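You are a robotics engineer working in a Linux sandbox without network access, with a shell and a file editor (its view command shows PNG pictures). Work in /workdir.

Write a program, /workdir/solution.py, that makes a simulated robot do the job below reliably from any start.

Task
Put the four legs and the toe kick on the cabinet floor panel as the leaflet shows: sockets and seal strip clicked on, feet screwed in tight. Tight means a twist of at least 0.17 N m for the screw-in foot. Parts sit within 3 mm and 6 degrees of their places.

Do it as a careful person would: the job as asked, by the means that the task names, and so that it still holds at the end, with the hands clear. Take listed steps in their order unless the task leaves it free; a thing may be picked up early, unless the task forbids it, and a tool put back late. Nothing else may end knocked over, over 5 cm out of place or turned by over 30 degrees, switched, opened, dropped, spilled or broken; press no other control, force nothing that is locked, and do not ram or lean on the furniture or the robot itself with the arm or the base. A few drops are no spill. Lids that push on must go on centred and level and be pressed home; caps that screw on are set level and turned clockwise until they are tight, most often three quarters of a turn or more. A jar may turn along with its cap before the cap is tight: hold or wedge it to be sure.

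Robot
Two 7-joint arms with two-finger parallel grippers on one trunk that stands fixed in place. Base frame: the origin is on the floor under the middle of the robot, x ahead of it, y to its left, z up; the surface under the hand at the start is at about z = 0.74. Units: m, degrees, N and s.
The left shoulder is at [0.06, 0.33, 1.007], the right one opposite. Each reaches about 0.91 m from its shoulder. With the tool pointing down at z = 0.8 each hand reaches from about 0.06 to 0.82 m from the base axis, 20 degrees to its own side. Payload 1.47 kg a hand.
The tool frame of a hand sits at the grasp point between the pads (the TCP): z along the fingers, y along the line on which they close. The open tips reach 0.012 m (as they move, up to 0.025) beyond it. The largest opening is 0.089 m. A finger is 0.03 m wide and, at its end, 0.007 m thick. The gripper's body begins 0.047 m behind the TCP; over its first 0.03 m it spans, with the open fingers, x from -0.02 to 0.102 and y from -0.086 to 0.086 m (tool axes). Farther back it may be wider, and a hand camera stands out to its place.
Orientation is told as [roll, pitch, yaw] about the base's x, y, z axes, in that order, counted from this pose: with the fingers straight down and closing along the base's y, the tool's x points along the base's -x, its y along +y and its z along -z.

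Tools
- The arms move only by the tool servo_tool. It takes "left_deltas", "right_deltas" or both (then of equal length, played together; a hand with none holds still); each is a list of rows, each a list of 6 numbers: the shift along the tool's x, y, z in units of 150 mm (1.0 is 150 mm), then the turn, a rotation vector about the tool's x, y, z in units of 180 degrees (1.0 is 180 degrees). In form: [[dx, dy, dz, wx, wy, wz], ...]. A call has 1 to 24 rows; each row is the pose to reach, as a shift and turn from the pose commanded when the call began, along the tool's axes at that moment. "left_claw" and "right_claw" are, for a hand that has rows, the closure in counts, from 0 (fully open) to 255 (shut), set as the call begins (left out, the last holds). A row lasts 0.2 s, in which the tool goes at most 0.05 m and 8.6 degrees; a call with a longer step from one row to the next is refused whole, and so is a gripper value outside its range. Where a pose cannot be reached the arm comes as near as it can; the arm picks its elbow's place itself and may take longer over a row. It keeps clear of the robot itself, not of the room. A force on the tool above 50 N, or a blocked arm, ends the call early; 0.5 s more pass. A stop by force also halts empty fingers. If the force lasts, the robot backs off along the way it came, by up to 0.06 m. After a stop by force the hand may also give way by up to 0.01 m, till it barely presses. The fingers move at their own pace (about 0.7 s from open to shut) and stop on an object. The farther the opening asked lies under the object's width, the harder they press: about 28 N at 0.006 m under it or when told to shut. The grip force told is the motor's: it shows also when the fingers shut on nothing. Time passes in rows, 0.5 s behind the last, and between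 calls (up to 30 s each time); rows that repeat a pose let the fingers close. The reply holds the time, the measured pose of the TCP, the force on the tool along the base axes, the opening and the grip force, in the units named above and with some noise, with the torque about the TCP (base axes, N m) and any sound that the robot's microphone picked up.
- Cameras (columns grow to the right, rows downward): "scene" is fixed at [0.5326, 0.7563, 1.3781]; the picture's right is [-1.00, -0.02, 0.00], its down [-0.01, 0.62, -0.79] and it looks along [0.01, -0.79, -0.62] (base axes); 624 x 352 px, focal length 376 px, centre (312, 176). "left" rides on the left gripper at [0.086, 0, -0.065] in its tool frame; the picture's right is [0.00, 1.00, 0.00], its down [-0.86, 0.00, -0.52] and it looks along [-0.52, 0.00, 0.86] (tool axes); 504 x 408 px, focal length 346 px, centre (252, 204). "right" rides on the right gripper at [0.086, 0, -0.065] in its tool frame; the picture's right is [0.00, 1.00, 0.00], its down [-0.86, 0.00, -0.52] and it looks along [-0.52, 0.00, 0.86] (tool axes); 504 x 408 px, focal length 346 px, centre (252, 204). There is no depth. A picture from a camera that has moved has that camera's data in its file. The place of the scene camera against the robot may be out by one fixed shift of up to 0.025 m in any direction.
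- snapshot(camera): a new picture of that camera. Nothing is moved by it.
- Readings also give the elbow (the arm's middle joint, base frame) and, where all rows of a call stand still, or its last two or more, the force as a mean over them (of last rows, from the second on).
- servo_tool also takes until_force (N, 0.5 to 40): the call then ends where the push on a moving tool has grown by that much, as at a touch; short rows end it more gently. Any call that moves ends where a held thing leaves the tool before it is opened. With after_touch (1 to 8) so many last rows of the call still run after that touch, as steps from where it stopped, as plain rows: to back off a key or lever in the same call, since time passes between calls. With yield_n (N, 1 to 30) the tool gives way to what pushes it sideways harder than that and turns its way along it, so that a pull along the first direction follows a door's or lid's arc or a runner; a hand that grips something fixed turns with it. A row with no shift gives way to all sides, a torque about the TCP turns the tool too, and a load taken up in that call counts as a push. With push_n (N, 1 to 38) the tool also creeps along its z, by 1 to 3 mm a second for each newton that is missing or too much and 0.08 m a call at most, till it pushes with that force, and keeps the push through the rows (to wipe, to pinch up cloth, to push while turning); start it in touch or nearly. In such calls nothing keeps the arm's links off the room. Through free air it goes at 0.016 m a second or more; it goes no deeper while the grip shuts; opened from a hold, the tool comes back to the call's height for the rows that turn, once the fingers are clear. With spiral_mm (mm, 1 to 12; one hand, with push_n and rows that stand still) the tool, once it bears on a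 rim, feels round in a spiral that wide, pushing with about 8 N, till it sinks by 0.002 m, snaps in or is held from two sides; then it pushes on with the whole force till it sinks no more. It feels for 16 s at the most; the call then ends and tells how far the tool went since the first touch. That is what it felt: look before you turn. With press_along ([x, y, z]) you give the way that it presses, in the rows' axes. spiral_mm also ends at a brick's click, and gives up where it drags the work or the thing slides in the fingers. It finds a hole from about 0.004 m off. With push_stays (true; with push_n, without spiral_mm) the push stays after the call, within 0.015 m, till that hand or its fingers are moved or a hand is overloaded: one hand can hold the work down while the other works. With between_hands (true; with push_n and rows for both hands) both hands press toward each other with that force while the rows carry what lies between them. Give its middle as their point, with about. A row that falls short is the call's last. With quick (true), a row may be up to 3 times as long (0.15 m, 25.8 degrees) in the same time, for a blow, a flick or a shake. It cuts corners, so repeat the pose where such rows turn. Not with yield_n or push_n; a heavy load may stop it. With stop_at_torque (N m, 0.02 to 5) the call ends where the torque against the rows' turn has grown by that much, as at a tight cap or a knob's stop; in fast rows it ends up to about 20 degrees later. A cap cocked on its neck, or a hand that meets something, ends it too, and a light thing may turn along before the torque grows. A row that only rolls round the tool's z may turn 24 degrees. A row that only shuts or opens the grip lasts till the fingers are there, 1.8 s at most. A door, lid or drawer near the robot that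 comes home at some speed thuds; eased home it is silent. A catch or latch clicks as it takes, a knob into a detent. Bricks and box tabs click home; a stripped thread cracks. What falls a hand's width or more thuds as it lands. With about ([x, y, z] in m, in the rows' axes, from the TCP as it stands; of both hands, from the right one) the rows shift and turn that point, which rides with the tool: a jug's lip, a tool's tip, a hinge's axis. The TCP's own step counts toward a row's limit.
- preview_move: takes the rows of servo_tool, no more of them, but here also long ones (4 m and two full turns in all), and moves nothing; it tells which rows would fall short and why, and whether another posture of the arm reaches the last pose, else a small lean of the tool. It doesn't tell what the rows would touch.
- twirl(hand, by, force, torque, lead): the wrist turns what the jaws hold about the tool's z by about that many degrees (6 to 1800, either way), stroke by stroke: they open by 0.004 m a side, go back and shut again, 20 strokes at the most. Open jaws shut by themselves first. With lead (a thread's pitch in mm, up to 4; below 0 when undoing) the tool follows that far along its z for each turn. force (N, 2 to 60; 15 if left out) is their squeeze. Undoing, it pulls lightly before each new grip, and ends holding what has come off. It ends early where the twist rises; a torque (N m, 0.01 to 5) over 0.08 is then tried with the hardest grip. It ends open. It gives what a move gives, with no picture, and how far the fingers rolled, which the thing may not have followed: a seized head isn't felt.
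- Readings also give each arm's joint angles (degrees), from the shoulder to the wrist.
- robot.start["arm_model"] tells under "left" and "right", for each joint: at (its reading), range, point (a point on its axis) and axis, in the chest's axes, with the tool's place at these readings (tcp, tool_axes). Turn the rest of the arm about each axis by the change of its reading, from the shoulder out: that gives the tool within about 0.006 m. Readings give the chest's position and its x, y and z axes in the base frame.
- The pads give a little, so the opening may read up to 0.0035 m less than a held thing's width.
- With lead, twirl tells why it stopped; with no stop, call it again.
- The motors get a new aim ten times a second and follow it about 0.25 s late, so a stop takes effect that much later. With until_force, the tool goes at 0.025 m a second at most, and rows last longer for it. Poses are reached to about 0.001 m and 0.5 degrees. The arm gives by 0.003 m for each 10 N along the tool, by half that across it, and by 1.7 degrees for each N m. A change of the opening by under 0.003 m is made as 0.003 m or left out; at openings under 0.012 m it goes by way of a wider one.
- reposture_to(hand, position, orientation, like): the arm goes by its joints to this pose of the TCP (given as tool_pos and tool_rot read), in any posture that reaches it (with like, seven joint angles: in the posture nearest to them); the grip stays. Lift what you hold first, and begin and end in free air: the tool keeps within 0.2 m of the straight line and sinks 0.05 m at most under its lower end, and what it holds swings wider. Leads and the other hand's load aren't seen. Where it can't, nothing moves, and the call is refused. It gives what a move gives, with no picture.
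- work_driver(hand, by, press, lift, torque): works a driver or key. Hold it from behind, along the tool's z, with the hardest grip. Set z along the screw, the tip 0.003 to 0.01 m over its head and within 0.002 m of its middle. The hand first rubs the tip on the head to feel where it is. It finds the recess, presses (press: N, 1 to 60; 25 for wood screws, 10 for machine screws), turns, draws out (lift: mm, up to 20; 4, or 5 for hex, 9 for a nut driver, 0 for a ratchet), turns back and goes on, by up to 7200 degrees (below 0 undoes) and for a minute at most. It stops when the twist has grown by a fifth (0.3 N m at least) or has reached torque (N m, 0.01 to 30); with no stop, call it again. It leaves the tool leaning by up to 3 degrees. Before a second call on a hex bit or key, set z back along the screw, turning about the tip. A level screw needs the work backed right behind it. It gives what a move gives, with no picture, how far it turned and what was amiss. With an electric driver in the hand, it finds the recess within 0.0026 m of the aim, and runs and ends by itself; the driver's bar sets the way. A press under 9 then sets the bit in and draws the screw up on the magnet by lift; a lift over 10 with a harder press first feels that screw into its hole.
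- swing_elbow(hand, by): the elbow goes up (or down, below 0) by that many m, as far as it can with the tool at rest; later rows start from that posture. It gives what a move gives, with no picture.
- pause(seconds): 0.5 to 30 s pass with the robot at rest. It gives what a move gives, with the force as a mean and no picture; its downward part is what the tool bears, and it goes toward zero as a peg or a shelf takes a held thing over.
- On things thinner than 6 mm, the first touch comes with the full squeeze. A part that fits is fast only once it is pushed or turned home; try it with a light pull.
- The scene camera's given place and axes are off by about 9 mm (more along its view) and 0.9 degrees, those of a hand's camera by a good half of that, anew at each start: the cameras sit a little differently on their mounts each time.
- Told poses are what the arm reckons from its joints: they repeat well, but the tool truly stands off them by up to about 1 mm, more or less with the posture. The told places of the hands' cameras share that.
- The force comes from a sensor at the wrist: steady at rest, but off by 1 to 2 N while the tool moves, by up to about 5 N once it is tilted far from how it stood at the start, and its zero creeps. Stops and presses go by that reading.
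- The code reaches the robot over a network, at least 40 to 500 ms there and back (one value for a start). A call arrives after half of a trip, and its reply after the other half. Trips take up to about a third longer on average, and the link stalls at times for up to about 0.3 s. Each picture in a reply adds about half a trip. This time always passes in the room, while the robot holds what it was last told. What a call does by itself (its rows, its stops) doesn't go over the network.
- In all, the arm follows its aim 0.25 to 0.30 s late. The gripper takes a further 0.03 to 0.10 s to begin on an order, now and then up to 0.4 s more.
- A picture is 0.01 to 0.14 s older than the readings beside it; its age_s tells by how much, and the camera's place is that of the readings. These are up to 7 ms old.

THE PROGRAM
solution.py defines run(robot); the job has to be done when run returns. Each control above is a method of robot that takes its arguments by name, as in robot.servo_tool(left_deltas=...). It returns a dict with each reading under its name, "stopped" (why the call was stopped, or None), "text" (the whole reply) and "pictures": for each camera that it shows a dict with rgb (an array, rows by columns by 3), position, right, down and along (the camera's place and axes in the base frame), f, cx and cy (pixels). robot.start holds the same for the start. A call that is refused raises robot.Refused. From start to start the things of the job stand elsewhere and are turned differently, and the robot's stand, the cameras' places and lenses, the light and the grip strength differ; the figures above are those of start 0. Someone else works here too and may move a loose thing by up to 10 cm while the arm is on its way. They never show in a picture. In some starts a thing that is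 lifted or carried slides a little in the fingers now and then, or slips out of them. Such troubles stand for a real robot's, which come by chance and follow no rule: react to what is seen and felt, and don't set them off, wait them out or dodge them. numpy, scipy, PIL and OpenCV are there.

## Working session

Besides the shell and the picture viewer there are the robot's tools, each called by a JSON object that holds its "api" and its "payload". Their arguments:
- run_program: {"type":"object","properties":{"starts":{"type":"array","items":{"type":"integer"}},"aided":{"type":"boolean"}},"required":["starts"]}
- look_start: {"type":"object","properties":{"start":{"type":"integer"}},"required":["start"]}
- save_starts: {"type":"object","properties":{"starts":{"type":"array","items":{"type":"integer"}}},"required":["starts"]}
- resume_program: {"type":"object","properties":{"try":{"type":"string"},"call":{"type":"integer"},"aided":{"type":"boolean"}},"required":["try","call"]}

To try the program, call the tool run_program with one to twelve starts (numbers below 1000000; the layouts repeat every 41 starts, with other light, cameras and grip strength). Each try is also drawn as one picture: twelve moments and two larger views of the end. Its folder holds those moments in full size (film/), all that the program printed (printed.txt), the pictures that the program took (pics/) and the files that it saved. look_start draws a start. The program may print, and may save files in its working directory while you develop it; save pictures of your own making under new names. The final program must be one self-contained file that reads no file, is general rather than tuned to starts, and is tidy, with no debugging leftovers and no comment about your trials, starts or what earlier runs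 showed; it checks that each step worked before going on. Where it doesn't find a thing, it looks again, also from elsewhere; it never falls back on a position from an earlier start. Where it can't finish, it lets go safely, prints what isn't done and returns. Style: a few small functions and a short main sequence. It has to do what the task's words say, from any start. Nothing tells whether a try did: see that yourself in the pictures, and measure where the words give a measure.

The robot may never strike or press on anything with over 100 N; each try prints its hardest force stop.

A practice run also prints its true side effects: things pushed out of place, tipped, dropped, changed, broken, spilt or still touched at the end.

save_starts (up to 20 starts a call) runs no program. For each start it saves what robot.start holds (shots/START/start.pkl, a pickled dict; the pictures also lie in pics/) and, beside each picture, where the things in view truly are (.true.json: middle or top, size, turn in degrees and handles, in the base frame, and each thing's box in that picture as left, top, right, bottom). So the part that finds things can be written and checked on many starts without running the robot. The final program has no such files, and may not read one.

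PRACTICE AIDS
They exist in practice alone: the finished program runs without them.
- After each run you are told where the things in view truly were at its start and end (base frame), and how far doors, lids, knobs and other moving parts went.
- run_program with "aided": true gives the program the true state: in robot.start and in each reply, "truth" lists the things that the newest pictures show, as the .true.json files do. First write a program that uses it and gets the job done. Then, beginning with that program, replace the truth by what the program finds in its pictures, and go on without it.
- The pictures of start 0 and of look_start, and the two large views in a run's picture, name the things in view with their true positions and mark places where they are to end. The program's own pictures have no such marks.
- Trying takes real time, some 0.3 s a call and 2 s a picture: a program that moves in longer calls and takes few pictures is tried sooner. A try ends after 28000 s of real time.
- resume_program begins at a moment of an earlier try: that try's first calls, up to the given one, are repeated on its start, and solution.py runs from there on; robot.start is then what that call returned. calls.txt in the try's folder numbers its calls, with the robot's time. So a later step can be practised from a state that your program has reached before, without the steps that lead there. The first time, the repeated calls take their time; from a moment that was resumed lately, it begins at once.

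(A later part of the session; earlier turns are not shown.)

```bash
cd /workdir && cat src/a_geom.py src/b_models.py src/c_vision.py
```

```text
"""Assemble the cabinet base: sockets, tubes, clips, feet, toe kick and seal strip.

Each hand calibrates its camera on the holes of the floor panel.  Parts are
found by their outlines and measured by fitting edge models to the pictures,
before the grasp, in the fingers and once more when they are in place.
"""
import contextlib
import itertools
from dataclasses import dataclass

import cv2
import numpy as np
from scipy import ndimage
from scipy.optimize import least_squares
from scipy.spatial.distance import cdist
from scipy.spatial.transform import Rotation

inv = np.linalg.inv


class Trouble(Exception):
    """A step did not work; the message says what was seen or felt."""


# ---------------------------------------------------------------- poses

def pose(x=0.0, y=0.0, z=0.0, yaw=0.0, pitch=0.0, roll=0.0):
    result = np.eye(4)
    result[:3, :3] = Rotation.from_euler("xyz", [roll, pitch, yaw], degrees=True).as_matrix()
    result[:3, 3] = x, y, z
    return result


def twist(shift, turn):
    """The pose made of a shift and a rotation vector."""
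    result = pose(*shift)
    result[:3, :3] = Rotation.from_rotvec(turn).as_matrix()
    return result


def apply(frame, points):
    return np.asarray(points, float) @ frame[:3, :3].T + frame[:3, 3]


def turn_of(frame):
    return Rotation.from_matrix(frame[:3, :3]).as_rotvec()


def yaw_of(frame):
    return np.degrees(np.arctan2(frame[1, 0], frame[0, 0]))


def tilt_of(frame):
    return np.degrees(np.arccos(np.clip(frame[2, 2], -1.0, 1.0)))


def distance(a, b):
    return np.linalg.norm(a[:3, 3] - b[:3, 3])


def angle_between(a, b):
    return np.degrees(np.linalg.norm(turn_of(inv(a) @ b)))


def wrap(angle, period=360.0):
    return (angle + period / 2) % period - period / 2


def unit(vectors):
    return vectors / np.maximum(np.linalg.norm(vectors, axis=-1, keepdims=True), 1e-12)


DOWN = pose(pitch=180.0)


# ---------------------------------------------------------------- shapes

def circle(radius, x=0.0, y=0.0):
    angles = np.linspace(0.0, 2 * np.pi, np.size(radius) if np.ndim(radius) else 36, endpoint=False)
    return np.c_[x + radius * np.cos(angles), y + radius * np.sin(angles)]


def rectangle(width, depth, x=0.0, y=0.0, radius=0.0):
    corners = np.array([[1, 1], [-1, 1], [-1, -1], [1, -1]]) * [width / 2 - radius, depth / 2 - radius]
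    angles = np.radians(np.linspace(0, 90, 5 if radius else 1) + 90 * np.arange(4)[:, None])
    arcs = radius * np.stack([np.cos(angles), np.sin(angles)], -1)
    return (corners[:, None] + arcs).reshape(-1, 2) + [x, y]


def trace(corners, spacing=0.002):
    """Evenly spaced points along a line through the corners, and its direction there."""
    legs = np.diff(corners, axis=0)
    run = np.r_[0.0, np.cumsum(np.linalg.norm(legs, axis=1))]
    count = max(1, round(run[-1] / spacing))
    at = (np.arange(count) + 0.5) * run[-1] / count
    leg = np.searchsorted(run, at) - 1
    directions = unit(legs[leg])
    return np.c_[corners[leg] + directions * (at - run[leg])[:, None], directions]


def rim(outline, z=0.0):
    return trace(np.c_[np.vstack([outline, outline[:1]]), np.full(len(outline) + 1, z)])


class Prism:
    """A convex outline drawn out between two heights; it may taper toward the bottom."""

    def __init__(self, outline, bottom, top=0.0, sharp=True, taper=1.0):
        self.upper = np.c_[outline, np.full(len(outline), top)]
        self.lower = np.c_[outline * taper, np.full(len(outline), bottom)]
        sides = unit(np.cross(self.lower - self.upper, np.roll(self.upper, -1, axis=0) - self.upper))
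        self.normals = np.vstack([sides, [0, 0, 1], [0, 0, -1]])
        self.offsets = np.r_[(sides * self.upper).sum(1), top, -bottom]
        self.corners = np.vstack([self.upper, self.lower])
        self.rims = np.vstack([rim(outline, top), rim(outline * taper, bottom)])
        self.sharp = sharp

    def edges(self, eye):
        facing = (self.normals @ eye > self.offsets)[:-2]
        flanks = np.stack([self.lower, self.upper], 1)[facing != np.roll(facing, 1)]
        return np.vstack([self.rims, *map(trace, flanks)])

    def hides(self, points, eye):
        room = self.offsets - 0.0003 - points @ self.normals.T
        rate = (eye - points) @ self.normals.T
        at = room / np.where(np.abs(rate) < 1e-12, 1e-12, rate)
        enter = np.where(rate <= -1e-12, at, 0.0).max(1)
        leave = np.where(rate > -1e-12, at, 1.0).min(1)
        return np.maximum(enter, 0.0) < leave

    def gaps(self, points):
        return (points @ self.normals.T - self.offsets).max(1)


class Shape:
    """Convex solids, and further edges such as the rims of hollows."""

    def __init__(self, prisms, rims=()):
        self.prisms, self.rims = prisms, np.vstack([np.zeros((0, 6)), *rims])
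        self.corners = np.vstack([prism.corners for prism in prisms])

    def edges(self, eye):
        return np.vstack([prism.edges(eye) for prism in self.prisms if prism.sharp] + [self.rims])

    def gaps(self, points):
        return np.min([prism.gaps(points) for prism in self.prisms], axis=0)


class Thing:
    """A shape at a pose."""

    def __init__(self, shape, frame):
        self.shape, self.pose = shape, frame

    def edges(self, eye):
        edges = self.shape.edges(apply(inv(self.pose), eye))
        return np.c_[apply(self.pose, edges[:, :3]), edges[:, 3:] @ self.pose[:3, :3].T]

    def hides(self, points, eye):
        back = inv(self.pose)
        points, eye = apply(back, points), apply(back, eye)
        return np.any([prism.hides(points, eye) for prism in self.shape.prisms], axis=0)

    def gap(self, points):
        return self.shape.gaps(apply(inv(self.pose), points)).min()

    def heights(self):
        z = apply(self.pose, self.shape.corners)[:, 2]
        return z.min(), z.max()

    def middle(self):
        return apply(self.pose, (self.shape.corners.min(0) + self.shape.corners.max(0)) / 2)


def surface(things):
    return np.vstack([apply(thing.pose, prism.rims[::2, :3]) for thing in things for prism in thing.shape.prisms])


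# ---------------------------------------------------------------- the parts
# Every part has its origin in the middle of its top face.  The panel's front is toward its -y.

TABLE = 0.740
LEGS = [(x, y) for y in (-0.055, 0.100) for x in (-0.105, 0.105)]
HOLES = np.array([(x + peg, y, 0.0) for x, y in LEGS for peg in (-0.016, 0.016)])
PANEL = Shape([Prism(rectangle(0.305, 0.300), -0.018)], [rim(circle(0.0046, x, y)) for x, y, _ in HOLES])

SOCKET = Shape([Prism(circle(0.022), -0.020), Prism(rectangle(0.056, 0.056, radius=0.009), -0.024, -0.020)]
               + [Prism(circle(0.0045, x), -0.035, -0.024, sharp=False) for x in (-0.016, 0.016)],
               [rim(rectangle(0.0242, 0.0242))] + [rim(circle(0.004, x), -0.035) for x in (-0.016, 0.016)])
TUBE = Shape([Prism(circle(0.017), -0.055), Prism(rectangle(0.023, 0.023), -0.074, -0.055)], [rim(circle(0.0115))])
OUTER, INNER = circle(np.full(12, 0.0222)), circle(np.full(12, 0.018))
RING = [Prism(np.array([OUTER[k - 1], OUTER[k], INNER[k], INNER[k - 1]]), -0.016, sharp=False) for k in range(12)]
CLIP = Shape(RING + [Prism(rectangle(0.006, 0.010, y=-0.026), -0.016), Prism(rectangle(0.018, 0.003, y=-0.0325), -0.016)],
             [rim(circle(radius), z) for radius in (0.0175, 0.022) for z in (0.0, -0.016)])
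LOBES = 0.0243 + 0.0007 * np.cos(np.arange(96) * np.pi / 4)
FOOT = Shape([Prism(circle(0.0230), -0.002, sharp=False), Prism(circle(0.0236), -0.014, -0.0018, sharp=False),
              Prism(circle(0.0236), -0.023, -0.014, sharp=False, taper=0.6), Prism(circle(0.0104), -0.0445, -0.023)],
             [rim(circle(LOBES - 0.0006)), rim(circle(LOBES), -0.0018), rim(circle(LOBES), -0.014),
              rim(circle(0.0142), -0.023)])
KICK = Shape([Prism(rectangle(0.300, 0.012), -0.096)]
             + [Prism(rectangle(0.026, 0.008, x, 0.010), -0.080, -0.053) for x in (-0.105, 0.105)])
STRIP = Shape([Prism(rectangle(0.300, 0.0176), -0.013)], [rim(rectangle(0.300, 0.013), -0.013)])
CHANNEL = Shape([Prism(rectangle(0.300, 0.0176), -0.004, sharp=False)]
                + [Prism(rectangle(0.300, 0.0023, y=y), -0.013, sharp=False) for y in (-0.00765, 0.00765)],
                [trace(np.array([[-0.13, y, -0.004], [0.13, y, -0.004]])) for y in (-0.0065, 0.0065)])
BOARD = Thing(Shape([Prism(rectangle(4.0, 4.0), -0.5, sharp=False)]), pose(z=TABLE + 0.020))


@dataclass(eq=False)
class Kind:
    """A kind of part, and how it is handled.  Lengths in m, angles in degrees, forces in N."""
    name: str
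    shape: Shape
    places: list            # where its tops belong, in the panel's frame
    stored: float           # the height of its top over the table while it is on its board
    symmetry: int           # it fits the same after this turn
    width: float            # between the fingers
    depth: float            # of the fingertips under its top
    holds: list             # the yaws of the hand on it
    entry: float            # it meets its mate this far above its place
    inside: float           # and is past the chamfer this far above it
    turns: tuple            # it is turned by these angles, one after the other, where it catches
    push: tuple             # the least and the most that it is pushed home with
    probe: float = 8.0      # the push with which it feels for the way in
    leeway: float = 0.003   # it is put right where it sits farther aside than this
    spin: float = 10.0      # how far a picture of it in the hand may change its yaw
    clicks: bool = False
    long: bool = False
    likes: tuple = ()       # motions after which its outline looks much the same
    handles: tuple = ()     # where a second hand holds it, closing along y
    handle_width: float = 0.0


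def on_legs(z, count=4):
    return [pose(x, y, z) for x, y in LEGS[:count]]


def spun(yaws, z=0.0):
    return [pose(z=z, yaw=yaw) for yaw in yaws]


ALL_ROUND = range(0, 360, 15)
SHIFTS = [pose(x) for x in np.arange(-0.096, 0.1, 0.008)]
SOCKETS = Kind("socket", SOCKET, on_legs(0.024), stored=0.044, symmetry=180, width=0.044, depth=0.017, holds=ALL_ROUND,
               entry=0.011, inside=0.0075, turns=(2, -4), push=(38, 38), clicks=True,
               handles=spun((0, 90), -0.024), handle_width=0.056)
TUBES = Kind("tube", TUBE, on_legs(0.079), stored=0.079, symmetry=90, width=0.034, depth=0.032, holds=ALL_ROUND,
             entry=0.019, inside=0.012, turns=(6, -12, -39, 90), push=(10, 38), spin=1.5,
             handles=spun(range(0, 180, 10), -0.050), handle_width=0.034)
CLIPS = Kind("clip", CLIP, on_legs(0.040, 2), stored=0.036, symmetry=360, width=0.044, depth=0.014,
             holds=[yaw for yaw in ALL_ROUND if abs(wrap(yaw, 180)) >= 45],
             entry=0.055, inside=0.050, turns=(2, -4), push=(1.5, 20), spin=0.2)
FEET = Kind("foot", FOOT, on_legs(0.117), stored=0.051, symmetry=30, width=0.049, depth=0.024, holds=ALL_ROUND,
            entry=0.008, inside=0.003, turns=(4, -8), push=(1.5, 10), likes=spun((10, 20)),
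            handles=spun(range(0, 180, 10), -0.037), handle_width=0.0205)
KICKS = Kind("toe kick", KICK, [pose(0.0, -0.0977, 0.096)], stored=0.104, symmetry=360, width=0.012, depth=0.036,
             holds=(0, 180), entry=0.024, inside=0.017, turns=(0.7, -1.4), push=(5, 15), probe=2.5, leeway=0.0015,
             long=True, likes=SHIFTS)
STRIPS = Kind("seal strip", STRIP, [pose(0.0, -0.0977, 0.100)], stored=0.041, symmetry=180, width=0.018, depth=0.017,
              holds=(0, 180), entry=0.009, inside=0.004, turns=(0.7, -1.4), push=(38, 38), leeway=0.0018,
              clicks=True, long=True, likes=SHIFTS,
              handles=[pose(x, 0.0, -0.0065, roll=roll) for x in (-0.055, 0.055) for roll in (0, 90)], handle_width=0.016)
KINDS = SOCKETS, TUBES, CLIPS, FEET, KICKS, STRIPS


class Part(Thing):
    """A part of some kind; it is astray where it is neither on its board nor mounted."""

    def __init__(self, kind, frame, astray=False):
        super().__init__(kind.shape, frame)
        self.kind, self.astray = kind, astray

    def moved(self, motion):
        return Part(self.kind, motion @ self.pose, self.astray)


def near(things, frame):
    return [thing for thing in things if thing.gap(frame[None, :3, 3]) < 0.13 and thing.pose is not frame]


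def fingertip(opening):
    """How far the fingertips reach beyond the TCP; the fingers swing on 55 mm links."""
    return np.sqrt(0.055 ** 2 - (opening / 2 - 0.009) ** 2) - 0.030


def fingers(tool, opening):
    """The two fingers as things that get in the camera's way."""
    tip = fingertip(opening)
    pad = np.array([[0.009, tip], [-0.009, tip], [-0.016, tip - 0.025], [-0.016, -0.06],
                    [0.016, -0.06], [0.016, tip - 0.025]])
    shape = Shape([Prism(pad, opening / 2 - 0.0005, opening / 2 + 0.008),
                   Prism(pad - [0.0, 0.012], opening / 2, opening / 2 + 0.013),
                   Prism(pad - [0.0, 0.030], opening / 2, opening / 2 + 0.035)])
    return [Thing(shape, tool @ pose(yaw=yaw, roll=90.0)) for yaw in (0.0, 180.0)]


# ---------------------------------------------------------------- measuring in pictures

def camera_pose(picture):
    frame = pose(*picture["position"])
    axes = np.column_stack([picture["right"], picture["down"], picture["along"]])
    frame[:3, :3] = Rotation.from_matrix(axes).as_matrix()
    return frame


class View:
    """A picture with the pose of its camera, and the things in the hand that block the view."""

    def __init__(self, picture, mount, blockers=(), white=None):
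        self.rgb = picture["rgb"].astype(np.float32)
        self.smooth = cv2.GaussianBlur(self.rgb, (0, 0), 0.7)
        self.told = camera_pose(picture)
        self.pose = self.told @ mount
        self.focal = picture["f"]
        self.centre = np.array([picture["cx"], picture["cy"]]) - 0.5
        self.blockers, self.white = list(blockers), white

    @property
    def eye(self):
        return self.pose[:3, 3]

    def project(self, points):
        local = apply(inv(self.pose), points)
        return self.centre + self.focal * local[..., :2] / np.maximum(local[..., 2:], 1e-3)

    def on_level(self, pixels, z):
        rays = np.c_[(pixels - self.centre) / self.focal, np.ones(len(pixels))] @ self.pose[:3, :3].T
        return self.eye + rays * (z - self.eye[2]) / rays[:, 2:]

    def shows(self, points, others=(), border=4):
        """Which points lie in the picture with nothing in front of them."""
        pixels = self.project(points)
        seen = ((pixels > border) & (pixels < np.array(self.rgb.shape[1::-1]) - 1 - border)).all(1)
        for thing in (*self.blockers, *others):
            if seen.any():
                seen[seen] = ~thing.hides(points[seen], self.eye)
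        return seen


def sample(image, pixels):
    pixels = pixels.astype(np.float32)
    rows = pixels.reshape(len(pixels), -1, 2)
    values = cv2.remap(image, rows[..., 0], rows[..., 1], cv2.INTER_LINEAR, borderMode=cv2.BORDER_REPLICATE)
    return values.reshape(pixels.shape[:-1] + image.shape[2:])


def seek_edges(view, pixels, along, reach):
    """Look across each expected edge: how far off the real one lies (px), and how clear it is (0 to 1)."""
    across = along @ [[0, 1], [-1, 0]]
    steps = np.arange(-reach - 3.0, reach + 3.1, 0.5)
    patch = sample(view.smooth, pixels[:, None, None] + steps[:, None, None] * across[:, None, None]
                   + np.linspace(-4, 4, 5)[:, None] * along[:, None, None])
    profile = patch.mean(2)
    slope = np.linalg.norm(profile[:, 2:] - profile[:, :-2], axis=2)[:, 4:-4]
    grain = ndimage.uniform_filter1d(np.linalg.norm(patch.std(2), axis=2), 3, axis=1)
    calm_side = np.minimum(grain[:, :-10], grain[:, 10:])
    clarity = slope / (2.0 + calm_side + 0.01 * profile[:, 5:-5].sum(2))
    peaks = (slope[:, 1:-1] >= slope[:, :-2]) & (slope[:, 1:-1] > slope[:, 2:])
    merit = peaks * np.minimum(clarity[:, 1:-1], 4.0) / (1 + (steps[6:-6] / reach) ** 2)
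    best, rows = merit.argmax(1) + 1, np.arange(len(pixels))
    before, peak, after = (slope[rows, best + k] for k in (-1, 0, 1))
    offset = steps[best + 5] + np.clip(0.25 * (after - before) / (2 * peak - before - after + 1e-6), -0.25, 0.25)
    return offset, np.clip(clarity[rows, best] - 0.5, 0.0, 1.0) * peaks[rows, best - 1]


def edge_errors(view, edges, pivot, reach):
    """Edge offsets, their clarity, and how they change with a shift and a turn about the pivot."""
    points = edges[:, :3]
    pixels = view.project(points)
    along = unit(view.project(points + 1e-4 * edges[:, 3:]) - pixels)
    offset, clarity = seek_edges(view, pixels, along, reach)
    across = along @ [[0, 1], [-1, 0]]
    by_shift = np.stack([((view.project(points + 1e-5 * axis) - pixels) * across).sum(1) / 1e-5
                         for axis in np.eye(3)], 1)
    return offset, clarity, np.c_[by_shift, np.cross(points - pivot, by_shift)]


def fit(things, views, slack, others=(), axes=np.eye(3), reaches=(8, 5, 3, 2, 2)):
    """Move the things together till their edges lie on those in the pictures.

    slack is how far they may be off along the axes (m) and about them (degrees).
    Returns the first thing's new pose and the share of the visible edges that was found.
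    """
    pivot = things[0].pose[:3, 3]
    both = np.kron(np.eye(2), axes)
    prior = both @ np.diag(np.maximum(np.r_[slack[:3], np.radians(slack[3:])], 1e-6) ** -2.0) @ both.T
    seen = []
    for view in views:
        edges = np.vstack([thing.edges(view.eye) for thing in things])
        edges = edges[view.shows(edges[:, :3], (*things, *others))]
        if len(edges):
            seen.append((view, edges))
    if sum(len(edges) for _, edges in seen) < 20:
        return things[0].pose, 0.0
    change, motion = np.zeros(6), np.eye(4)
    for reach in reaches:
        found = [edge_errors(view, np.c_[apply(motion, edges[:, :3]), edges[:, 3:] @ motion[:3, :3].T],
                             pivot + change[:3], reach) for view, edges in seen]
        offset, clarity, rates = (np.concatenate(column) for column in zip(*found))
        step = np.zeros(6)
        for spread in reach * np.array([1.0, 0.6, 0.4, 0.3, 0.3]):
            weighted = rates.T * 0.25 * clarity / (1 + ((offset - rates @ step) / spread) ** 2) ** 2
            step = np.linalg.solve(weighted @ rates + prior, weighted @ offset - prior @ change)
        change += step
        motion = twist(pivot + change[:3], change[3:]) @ pose(*-pivot)
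    support = np.mean(clarity * (np.abs(offset - rates @ step) < 1.0))
    return motion @ things[0].pose, support


def best_fit(kind, frames, views, slack, others=(), axes=np.eye(3)):
    """The best of the fits that start at these poses; poses that only look like them have to be clearly better."""
    fits = []
    for frame, (index, like) in itertools.product(frames, enumerate([np.eye(4), *kind.likes])):
        frame, support = fit([Part(kind, frame @ like)], views, slack, others, axes)
        fits.append((support - 0.03 * bool(index), frame, support))
    return max(fits, key=lambda result: result[0])[1:]
```

```bash
cd /workdir && cat src/d_arm.py src/e_panel.py src/h_job.py
```

```text
# ---------------------------------------------------------------- the arms

CAMERA = pose(0.087, 0.0, -0.065, yaw=90.0, roll=-31.0)
OPEN = 0.0888
STRETCH = 0.638


def hand_pose(position, yaw, lean=0.0):
    """The tool pointing down, or leaning so that its fingers point to the camera's side."""
    return pose(*position, yaw, lean) @ DOWN


def hand_yaw(tool):
    """The yaw that the hand would have if it were tipped the shortest way to point down."""
    frame = tool @ DOWN
    return np.degrees(np.arctan2(frame[1, 0] - frame[0, 1], frame[0, 0] + frame[1, 1]))


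def raised(frame, height):
    return pose(z=height) @ frame


def lifted(tool, height):
    """The pose that is higher up in the plane between the fingers."""
    return tool @ pose(*height * unit(tool[2, :3] * [1, 0, 1]))


def drawn_back(tool):
    """The pose behind this one from which the camera sees what the fingers work on."""
    return tool @ pose(z=-0.10)


class Arm:
    """One arm with its gripper and camera."""

    def __init__(self, robot, side):
        self.robot, self.side = robot, side
        self.shoulder = np.add(robot.start["chest position"], robot.start["arm_model"][side]["point"][0])
        self.mount, self.white = np.eye(4), None
        self.held, self.gripped, self.origin = None, 0.0, None
        self.clicked = False
        self.idle_force = np.zeros(3)
        self.read(robot.start)
        self.order = self.tool

    def read(self, reply):
        self.tool = pose(*reply[self.side + "_tool_pos"], *reply[self.side + "_tool_rot"][::-1]) @ DOWN
        self.force = reply[self.side + "_contact_force"] - self.idle_force
        self.torque = np.array(reply[self.side + "_ft_torque"])
        self.opening = reply[self.side + "_grip_width"]
        self.clicked |= any(sound in str(reply.get("heard")) for sound in ("snap", "click"))

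    def call(self, control, **arguments):
        """Use one of the robot's controls; returns why it was stopped, if it was."""
        try:
            reply = getattr(self.robot, control)(**arguments)
        except self.robot.Refused as refusal:
            raise Trouble(f"{control} was refused: {refusal}") from None
        self.read(reply)
        if self.held and (self.opening < self.gripped - 0.007 or "left the tool" in str(reply["stopped"])):
            part, self.held, self.order = self.held, None, self.tool
            raise Trouble(f"the {part.kind.name} slipped out of the fingers")
        return reply["stopped"]

    def stretch(self, tool):
        """The distance from the shoulder to the wrist that this pose needs."""
        offset = tool[:3, 3] - 0.247 * tool[:3, 2] - self.shoulder
        along = offset @ tool[:3, 2]
        return np.hypot(along, np.sqrt(max(offset @ offset - along ** 2, 0.0)) - 0.076)

    def within_reach(self, tool):
        while self.stretch(tool) > STRETCH:
            tool = pose(*0.002 * unit(self.shoulder - tool[:3, 3])[:2]) @ tool
        return tool

    def easy_yaw(self, position):
        """The yaw at which the last joint stands in the middle of its range."""
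        x, y = position[:2] - self.shoulder[:2]
        return np.degrees(np.arctan2(y, x)) + 180.0

    def wind(self, tool):
        return wrap(hand_yaw(tool) - self.easy_yaw(tool[:3, 3]))

    def line(self, start, end, step=0.045):
        """Poses from start to end; the wrist turns the way round that its range allows."""
        if distance(start, end) < 0.12 and angle_between(start, end) < 7.5:
            change, count = inv(start) @ end, int(distance(start, end) / step) + 1
            return [start @ twist(change[:3, 3] * k / count, turn_of(change) * k / count) for k in range(1, count + 1)]
        a, b = (np.r_[tool[:3, 3], self.easy_yaw(tool[:3, 3]) + self.wind(tool),
                      np.degrees(turn_of(pose(yaw=-hand_yaw(tool)) @ tool @ DOWN))] for tool in (start, end))
        count = int(max(distance(start, end) / step, (abs(b[3] - a[3]) + np.linalg.norm(b[4:] - a[4:])) / 8)) + 1
        return [pose(*row[:4]) @ twist([0, 0, 0], np.radians(row[4:])) @ DOWN for row in np.linspace(a, b, count + 1)[1:]]

    def play(self, poses, opening=None, **options):
        """Run through the poses, in as many calls as that takes; returns why it was stopped, if it was."""
        if opening is not None:
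            options[self.side + "_claw"] = int(np.clip(round((OPEN - opening) / 0.000349), 0, 255))
        for first in range(0, len(poses), 24):
            rows = poses[first:first + 24]
            steps = [inv(self.order) @ tool for tool in rows]
            options[self.side + "_deltas"] = [np.r_[s[:3, 3] / 0.15, turn_of(s) / np.pi].tolist() for s in steps]
            stopped = self.call("servo_tool", **options)
            self.follow(rows, stopped)
            if stopped:
                return stopped
        return None

    def follow(self, rows, stopped):
        """Keep track of the commanded pose; a share of the arm's miss is made up for in the next move."""
        if stopped and "line" in stopped:
            self.order = min(rows, key=lambda tool: distance(tool, self.tool))
            self.order = raised(self.order, self.tool[2, 3] - self.order[2, 3])
        elif stopped:
            self.order = self.tool
        elif np.linalg.norm(self.force) > 2.5:
            self.order = rows[-1]
        else:
            miss = inv(rows[-1]) @ self.tool
            share = 0.4 if np.linalg.norm(miss[:3, 3]) < 0.003 else 1.0
            self.order = rows[-1] @ twist(share * miss[:3, 3], share * turn_of(miss))

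    def move(self, tool, step=0.045, **options):
        return self.play(self.line(self.order, tool, step), **options)

    def reach(self, tool, step=0.03, **options):
        """Move straight to a pose that has to be met."""
        if self.move(tool, step, **options) or distance(self.tool, tool) > 0.005 or angle_between(self.tool, tool) > 4:
            raise Trouble(f"the {self.side} hand does not get to its pose")

    def set_fingers(self, opening):
        self.play([self.order], opening)

    def bear(self, force, over):
        """Bring the downward push nearer to this force; keep over that pose, but give way to side force and twist."""
        lack = np.clip(force - self.force[2], -8.0, 8.0) / 1700
        sag = 0.33 * lack * unit((self.shoulder - self.tool[:3, 3])[:2]) * (self.force[2] > 2.0)
        aside = sag + self.force[:2] / 2500 + 0.3 * (over - self.tool)[:2, 3]
        goal = pose(*self.order[:3, 3] + [*aside, -lack], 1.2 * self.torque[2]) @ pose(*-self.order[:3, 3]) @ self.order
        path = self.line(self.order, goal, 0.002)
        self.play(path + path[-1:])

    def relax(self):
        self.move(self.tool, step=0.005)

    def turn(self, pivot, angle, step, sink=0.0, **options):
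        """Turn about the upright line through the pivot."""
        axis, count = pose(*pivot), int(np.ceil(abs(angle) / step))
        return self.play([axis @ pose(z=-sink * k / count, yaw=angle * k / count) @ inv(axis) @ self.order
                          for k in range(1, count + 1)], **options)

    def travel(self, corners, opening=None):
        """Go through free air by way of these poses."""
        path = [self.within_reach(tool) for start, end in zip([self.order] + corners, corners)
                for tool in self.line(start, end)]
        stopped = self.play(path, opening)
        if stopped:
            raise Trouble(f"the {self.side} arm was stopped: {stopped}")

    def park(self):
        place = self.shoulder + [0.24, 0.45 * self.shoulder[1], 0.03]
        return hand_pose(place, 180.0)

    def unwind(self):
        """Go to the parking pose by the joints, with the elbow up and the wrist in the middle of its range."""
        with contextlib.suppress(Trouble):
            self.call("reposture_to", hand=self.side, position=self.park()[:3, 3].tolist(), orientation=[0, 0, 180],
                      like=[0, -30, 0, 130, 0, 70, 0])
        self.order = self.tool

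    def load(self):
        """The held part where it is now."""
        return self.held.moved(self.tool)

    def snap(self):
        """Come to rest in free air and take a picture."""
        self.call("pause", seconds=0.5)
        self.idle_force += self.force
        self.force = np.zeros(3)
        picture = self.robot.snapshot(camera=self.side)["pictures"][self.side]
        return View(picture, self.mount, fingers(self.tool, self.opening), self.white)

    def aim(self, target, reach, wind, lean):
        """The pose from which the camera looks at the target."""
        return hand_pose(target, self.easy_yaw(target) + wind, lean) @ pose(*-apply(CAMERA, [0, 0, reach]))

    def sight(self, part, tool):
        """The pose to measure a part from: behind the grip, or across a long part with both its ends in view."""
        if not part.kind.long:
            return drawn_back(tool)
        middle = part.pose[:3, 3]
        wind = wrap(yaw_of(part.pose) + 90.0 - self.easy_yaw(middle), 180.0)
        return self.aim(middle, 0.27, wind, 15.0)


# ---------------------------------------------------------------- the panel and the cameras' mounts

def dark_spots(view):
    """The middles of small round dark spots on a bright ground."""
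    grey = view.rgb.mean(2)
    ground = cv2.morphologyEx(grey, cv2.MORPH_CLOSE, cv2.getStructuringElement(cv2.MORPH_ELLIPSE, (31, 31)))
    shade = grey / np.maximum(ground, 1.0)
    _, labels, boxes, _ = cv2.connectedComponentsWithStats((shade < 0.6).astype(np.uint8))
    spots = []
    for label, (x, y, width, height, area) in enumerate(boxes):
        inside = min(x, y, grey.shape[1] - x - width, grey.shape[0] - y - height) > 4
        if inside and 0.55 * width * height < area and 10 < area < 600:
            window = np.s_[y - 4:y + height + 4, x - 4:x + width + 4]
            spot = ndimage.binary_dilation(labels[window] == label, iterations=2)
            around = ndimage.binary_dilation(spot, iterations=2) & ~spot
            if shade[window][around].min() > 0.68 and grey[window][around].mean() > 60:
                weight = spot * np.clip(0.75 - grey[window] / np.median(grey[window][around]), 0.0, 0.35)
                spots.append(np.add(ndimage.center_of_mass(weight)[::-1], [x - 4, y - 4]))
    return np.reshape(spots, (-1, 2))


def match_holes(view, spots, panel, slack):
    """Pair holes with spots, for the shift of the panel within the slack that pairs the most."""
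    offsets = view.on_level(spots, panel[2, 3]) - apply(panel, HOLES)[:, None]
    shifts = [np.zeros(3), *offsets[np.linalg.norm(offsets, axis=2) < slack]]
    holes, matches = max((np.nonzero(np.linalg.norm(offsets - shift, axis=2) < 0.009) for shift in shifts),
                         key=lambda pairs: len(pairs[0]))
    return holes, spots[matches]


def find_panel(view):
    """The panel's rough pose from its pattern of holes; its outline tells the front from the back."""
    spots = dark_spots(view)
    points = view.on_level(spots, TABLE + 0.018)
    best, best_merit = None, 0.0
        if abs(np.linalg.norm(b - a) - 0.210) > 0.010:
            continue
        for hole in HOLES[[0, 1, 4, 5]]:
            guess = pose(*a, np.degrees(np.arctan2(*(b - a)[1::-1]))) @ pose(*-hole)
            count = len(match_holes(view, spots, guess, 0.0)[0])
            if count >= 6 and (best is None or distance(best, guess) > 0.02):
                guess, support = fit([Thing(PANEL, guess)], [view], (0.005, 0.005, 0.005, 0, 0, 2))
                if support > best_merit:
                    best, best_merit = guess, support
    return best


def calibrate(arm, panel, views):
    """Find how the camera sits on the hand from the holes seen from several sides; returns the panel's pose."""
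    sights = [(view, *match_holes(view, dark_spots(view), panel, 0.04)) for view in views]

    def errors(values):
        misses = []
        for view, holes, spots in sights:
            view.pose = view.told @ twist(values[:3], values[3:6])
            misses.append(view.project(apply(pose(*values[6:]), HOLES[holes])) - spots)
        return np.r_[np.concatenate(misses).ravel(), values[:3] / 0.03, values[3:6] / 0.05]

    result = least_squares(errors, np.r_[np.zeros(6), panel[:3, 3], yaw_of(panel)], x_scale="jac", loss="cauchy")
    LOG.note("calibrate", arm.side, [len(s[1]) for s in sights], result.x, np.sqrt(np.mean(result.fun ** 2)))  # dev
    if len(result.fun) < 50 or np.percentile(np.abs(result.fun), 90) > 0.8:
        return None
    panel = pose(*result.x[6:])
    face = apply(panel, np.c_[np.vstack([circle(0.06), circle(0.12)]), np.zeros(72)])
    colours = np.vstack([sample(view.smooth, view.project(face))[view.shows(face)] for view in views])
    arm.mount, arm.white = twist(result.x[:3], result.x[3:6]), np.percentile(colours, 70, axis=0)
    return panel


# ---------------------------------------------------------------- the state of the work

class Job:
    """What is known about the work: the panel, the parts on it, and the loose parts."""

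    def __init__(self, robot):
        self.arms = [Arm(robot, side) for side in ("left", "right")]
        self.busy = self.arms[0]
        self.panel = self.middle = None
        self.mounted, self.loose, self.tried = [], [], []

    def assembly(self):
        return [Thing(PANEL, self.panel)] + [part.moved(self.panel) for part in self.mounted]

    def things(self):
        return [part.moved(self.panel) for part in self.mounted] + self.loose

    def other(self, arm):
        return self.arms[arm is self.arms[0]]

    def vacant(self, kind):
        return [place for place in kind.places
                if not any(part.kind is kind and distance(part.pose, place) < 0.03 for part in self.mounted)]

    def missing(self, kind):
        return len(self.vacant(kind)) - sum(part.kind is kind for part in self.loose)

    def go(self, arm, goal, opening=None):
        """Take this arm to the goal over everything on the table, after the other has made room."""
        if arm is not self.busy:
            self.park()
            self.busy = arm
        height = max([TABLE + KICKS.stored] + [part.heights()[1] for part in self.things()]) + 0.055
        high_way = [raised(tool, max(0.0, height - tool[2, 3])) for tool in (arm.order, goal)]
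        arm.travel((low_way(arm, goal, self.things()) if arm.held else high_way) + [goal], opening)

    def park(self):
        self.go(self.busy, self.busy.park())
        self.busy.unwind()

    def look(self, arm, tool):
        self.go(arm, tool, None if arm.held else OPEN)
        return arm.snap()

    def look_round(self, arm, target, stances):
        side = np.sign(arm.shoulder[1])
        return [self.look(arm, arm.aim(target, reach, wind * side, lean)) for reach, wind, lean in stances]


# ---------------------------------------------------------------- finding out where everything is

PANEL_SPOTS = (0.54, 0.02), (0.44, 0.0), (0.60, 0.12), (0.58, -0.12), (0.42, 0.12), (0.42, -0.12)
CALIBRATION = (0.32, 130, 0), (0.34, 70, 20), (0.24, 20, 45), (0.36, -10, 35), (0.34, -70, 20), (0.30, -130, 0)
OVERVIEW = (0.40, -70, 25), (0.40, 0, 15), (0.40, 70, 15)
CLOSE_UP = (0.27, -110, -5), (0.27, 0, 25), (0.27, 110, -5)
BOARDS = {0.31: (SOCKETS, CLIPS, KICKS), -0.31: (TUBES, FEET, STRIPS)}
FARTHER = (0.13, 0.16), (0.13, -0.16), (0.0, 0.50), (0.0, -0.50)


def set_up(job):
    """Let each hand find the panel and calibrate its camera on it."""
    for arm in job.arms:
        arm.unwind()
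    for arm in job.arms:
        for x, y in PANEL_SPOTS:
            panel = find_panel(job.look(arm, arm.aim(np.array([x, y, TABLE]), 0.46, 20.0, 30.0)))
            if panel is not None:
                panel = calibrate(arm, panel, job.look_round(arm, apply(panel, HOLES.mean(0)), CALIBRATION))
            if panel is not None:
                break
        else:
            raise Trouble("the floor panel was not found")
        job.panel, job.middle = panel, panel[:3, 3] - [0.015, 0.0, 0.0]


def overview(job, x, y):
    middle = job.middle + [x, y, 0.0]
    return Map(job.look_round(job.arms[y < 0] if y else job.busy, middle, OVERVIEW), middle, 0.30)


def follow_panel(job, area):
    """Find the panel again; it may have been moved."""
    turns = spun(yaw_of(job.panel) + np.arange(-40, 41, 2), job.panel[2, 3])
    fits = []
    for job.panel in [job.panel] + [frame for _, frame in area.matches(PANEL, turns, 2)]:
        fits.append(fit(job.assembly(), area.views, (0.004, 0.004, 0.001, 0, 0, 2)))
    job.panel = max(fits, key=lambda result: result[1])[0]
    LOG.note("follow", [(desc(f), round(s, 2)) for f, s in fits])  # dev


def inspect(job, part):
    """Look from close by how a stray part lies; returns it, if it is really there."""
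    kind, middle = part.kind, part.middle()
    views = job.look_round(job.arms[int(middle[1] < 0.0)], middle, CLOSE_UP)
    merit, part = find_stray(kind, [Map(views, middle, 0.20 if kind.long else 0.08)], job.things(), [part.pose])
    LOG.note("inspect", kind.name, round(merit, 2), part and desc(part.pose), part and round(tilt_of(part.pose)))  # dev
    if merit < 1.15:
        return None
    if kind is STRIPS:
        part.pose = turn_channel(part.pose, views)
        LOG.note("channel", desc(part.pose))  # dev
    [LOG.draw(view, [part], [], "inspect %.2f" % merit) for view in views]  # dev
    return part


def search(job, areas):
    """Look through the areas for the parts that are missing."""
    for kind in KINDS[::-1]:
        hints = [job.panel @ raised(place, height) for place in job.vacant(kind) for height in (0.0, kind.entry)]
        mistaken = []
        while job.missing(kind) and len(mistaken) < 3:
            merit, guess = find_stray(kind, areas, job.things() + mistaken, hints)
            LOG.note("stray", kind.name, round(merit, 2), guess and desc(guess.pose), guess and round(tilt_of(guess.pose)))  # dev
            if merit < 0.9:
                break
            part = inspect(job, guess)
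            (job.loose if part else mistaken).append(part or guess)


def undisturbed(job, part, before):
    """Whether a part stands where one stood before, and no hand has been at it."""
    return (any(distance(part.pose, old.pose) < 0.003 and not old.astray for old in before)
            and all(distance(part.pose, tool) > 0.04 for tool in job.tried))


def take_stock(job):
    """Find the panel and all loose parts: on their boards, or wherever they have got to."""
    before, job.loose = job.loose, []
    areas = [overview(job, 0.0, 0.0)]
    follow_panel(job, areas[0])
    for y, kinds in sorted(BOARDS.items(), key=lambda board: -board[0] * job.busy.shoulder[1]):
        areas.append(overview(job, 0.0, y))
        for kind in filter(job.missing, kinds):
            found = find_standing(kind, areas[-1], job.things())
            job.loose += [part for part in found if not job.tried or undisturbed(job, part, before)][:job.missing(kind)]
    turn_with_row([part for part in job.loose if part.kind is TUBES])
    search(job, areas)
    for x, y in FARTHER:
        if any(map(job.missing, KINDS)):
            search(job, [overview(job, x, y)])


# ---------------------------------------------------------------- measuring from close by

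def measure_loose(job, part, view):
    others = near(job.things(), part.pose) + [BOARD] * (not part.astray)
    frame, support = best_fit(part.kind, [part.pose], [view], (0.003, 0.003, 0.001, 0, 0, 3), others)
    LOG.note("loose", part.kind.name, desc(inv(part.pose) @ frame), round(support, 2))  # dev
    LOG.draw(view, [Part(part.kind, frame)], others, "loose %.2f" % support)  # dev
    if support < 0.25 or distance(frame, part.pose) > 0.012:
        raise Trouble(f"the {part.kind.name} is not where it was")
    part.pose = frame


def measure_held(arm, view, untouched):
    """Fit a small part in the hand; it may have slid between the fingers, and a touch may have tilted it."""
    kind, load = arm.held.kind, arm.load()
    slack = (0.002, 0.001, 0.002, 2.5 if load.astray else 0.5, 0.5 if untouched and not load.astray else 2.5, kind.spin)
    spins = spun(range(0, 90, 10) if kind is TUBES and load.astray else [0])
    starts = [raised(load.pose, z) @ spin for z in (0.0, -0.003) for spin in spins]
    frame, support = best_fit(kind, starts, [view], slack, axes=arm.tool[:3, :3])
    pivot = arm.tool @ pose(z=fingertip(kind.width) - kind.depth / 2)
    for pitches, margin in ((0,), 0.07), ((-14, -7, 7, 14), 0.15):
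        if support < 0.6:
            starts = [pivot @ pose(x, 0.0, z, pitch=pitch) @ inv(pivot) @ load.pose for pitch in pitches
                      for x in np.arange(-0.008, 0.009, 0.004) for z in np.arange(-0.008, kind.depth, 0.004)]
            wide = best_fit(kind, starts, [view], slack, axes=arm.tool[:3, :3])
            LOG.note("held-wide", round(support, 2), round(wide[1], 2), desc(inv(frame) @ wide[0]))  # dev
            frame, support = wide if wide[1] > support + margin else (frame, support)
    LOG.note("held", kind.name, "in tool", desc(inv(arm.tool) @ frame @ DOWN), "moved", desc(inv(load.pose) @ frame), round(support, 2))  # dev
    LOG.draw(view, [Part(kind, frame)], [], "held %.2f" % support)  # dev
    if support < 0.3:
        raise Trouble(f"the {kind.name} is not seen between the fingers")
    arm.held.pose = inv(arm.tool) @ frame


def measure_slide(arm, view):
    """The ends of a long part in the hand are out of sight; only a clear slide downward is taken from the picture."""
    kind, load = arm.held.kind, arm.load()
    fits = [fit([load.moved(pose(z=-drop))], [view], (0.0001, 0.0004, 0.001, 0.1, 0.2, 0.1), axes=arm.tool[:3, :3])
            for drop in np.arange(0.0, kind.depth, 0.003)]
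    frame, support = max(fits, key=lambda result: result[1])
    LOG.note("held", kind.name, "moved", desc(inv(load.pose) @ frame), round(support, 2), round(fits[0][1], 2))  # dev
    LOG.draw(view, [Part(kind, frame)], [], "held %.2f" % support)  # dev
    if support > 0.7 and load.pose[2, 3] - frame[2, 3] > 0.003:
        arm.held.pose = inv(arm.tool) @ frame


def measure_panel(job, arm, view):
    """Fit the panel with all that is on it; returns its pose as this view has it."""
    others = job.loose + ([arm.load()] if arm.held else [])
    frame, support = fit(job.assembly(), [view], (0.003, 0.003, 0.001, 0.1, 0.1, 1), others)
    if support < 0.55:
        wide = fit(job.assembly(), [view], (0.01, 0.01, 0.001, 0.1, 0.1, 3), others, reaches=(20, 14, 8, 5, 3, 2, 2))
        LOG.note("wide", round(support, 2), round(wide[1], 2))  # dev
        frame, support = max((frame, support), wide, key=lambda result: result[1])
    LOG.note("panel", desc(frame), round(support, 2))  # dev
    LOG.draw(view, [Thing(PANEL, frame)] + [part.moved(frame) for part in job.mounted], others, "panel %.2f" % support)  # dev
    if support < 0.4:
        raise Trouble("the panel is not where it was")
    job.panel = pose(*frame[:3, 3], yaw_of(frame))
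    return frame


def measure_goal(job, arm, view, kind, place):
    """Where a part has to go, from the panel and from the part that takes it."""
    panel = measure_panel(job, arm, view)
    goal = pose(*(panel @ place)[:3, 3], yaw_of(panel @ place))
    mate = {TUBES: SOCKETS, CLIPS: TUBES, FEET: TUBES, STRIPS: KICKS}.get(kind)
    parts = [part.moved(panel) for part in job.mounted]
    for part in parts:
        if part.kind is mate and np.linalg.norm((part.pose - goal)[:2, 3]) < 0.02:
            others = near(parts + job.loose, part.pose) + ([arm.load()] if arm.held else [])
            frame, support = fit([part], [view], (0.001, 0.001, 0.0003, 0, 0, 0.5), others, reaches=(3, 2, 2))
            LOG.note("mate", desc(inv(part.pose) @ frame), round(support, 2))  # dev
            frame = frame if support > 0.4 else part.pose
            goal = pose(*frame[:2, 3], goal[2, 3], yaw_of(goal) + wrap(yaw_of(frame) - yaw_of(goal), 90.0))
    return goal


def measure_placed(job, view, part, goal):
    """Fit a part that should be at its goal; it may be where it was let go, but no deeper than the goal."""
    others = [thing for thing in job.things() if distance(thing.pose, part.pose) > 1e-6]
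    starts = [goal, raised(part.pose, max(0.0, goal[2, 3] - part.pose[2, 3]))]
    frame, support = best_fit(part.kind, starts, [view], (0.002, 0.002, 0.001, 0.5, 0.5, 3), others)
    LOG.note("check", part.kind.name, desc(inv(goal) @ frame), round(support, 2))  # dev
    LOG.draw(view, [Part(part.kind, frame)], others, "check %.2f" % support)  # dev
    if support < 0.3 or tilt_of(frame) > 6.0:
        raise Trouble(f"the {part.kind.name} is not seen in its place")
    part.pose = frame
```

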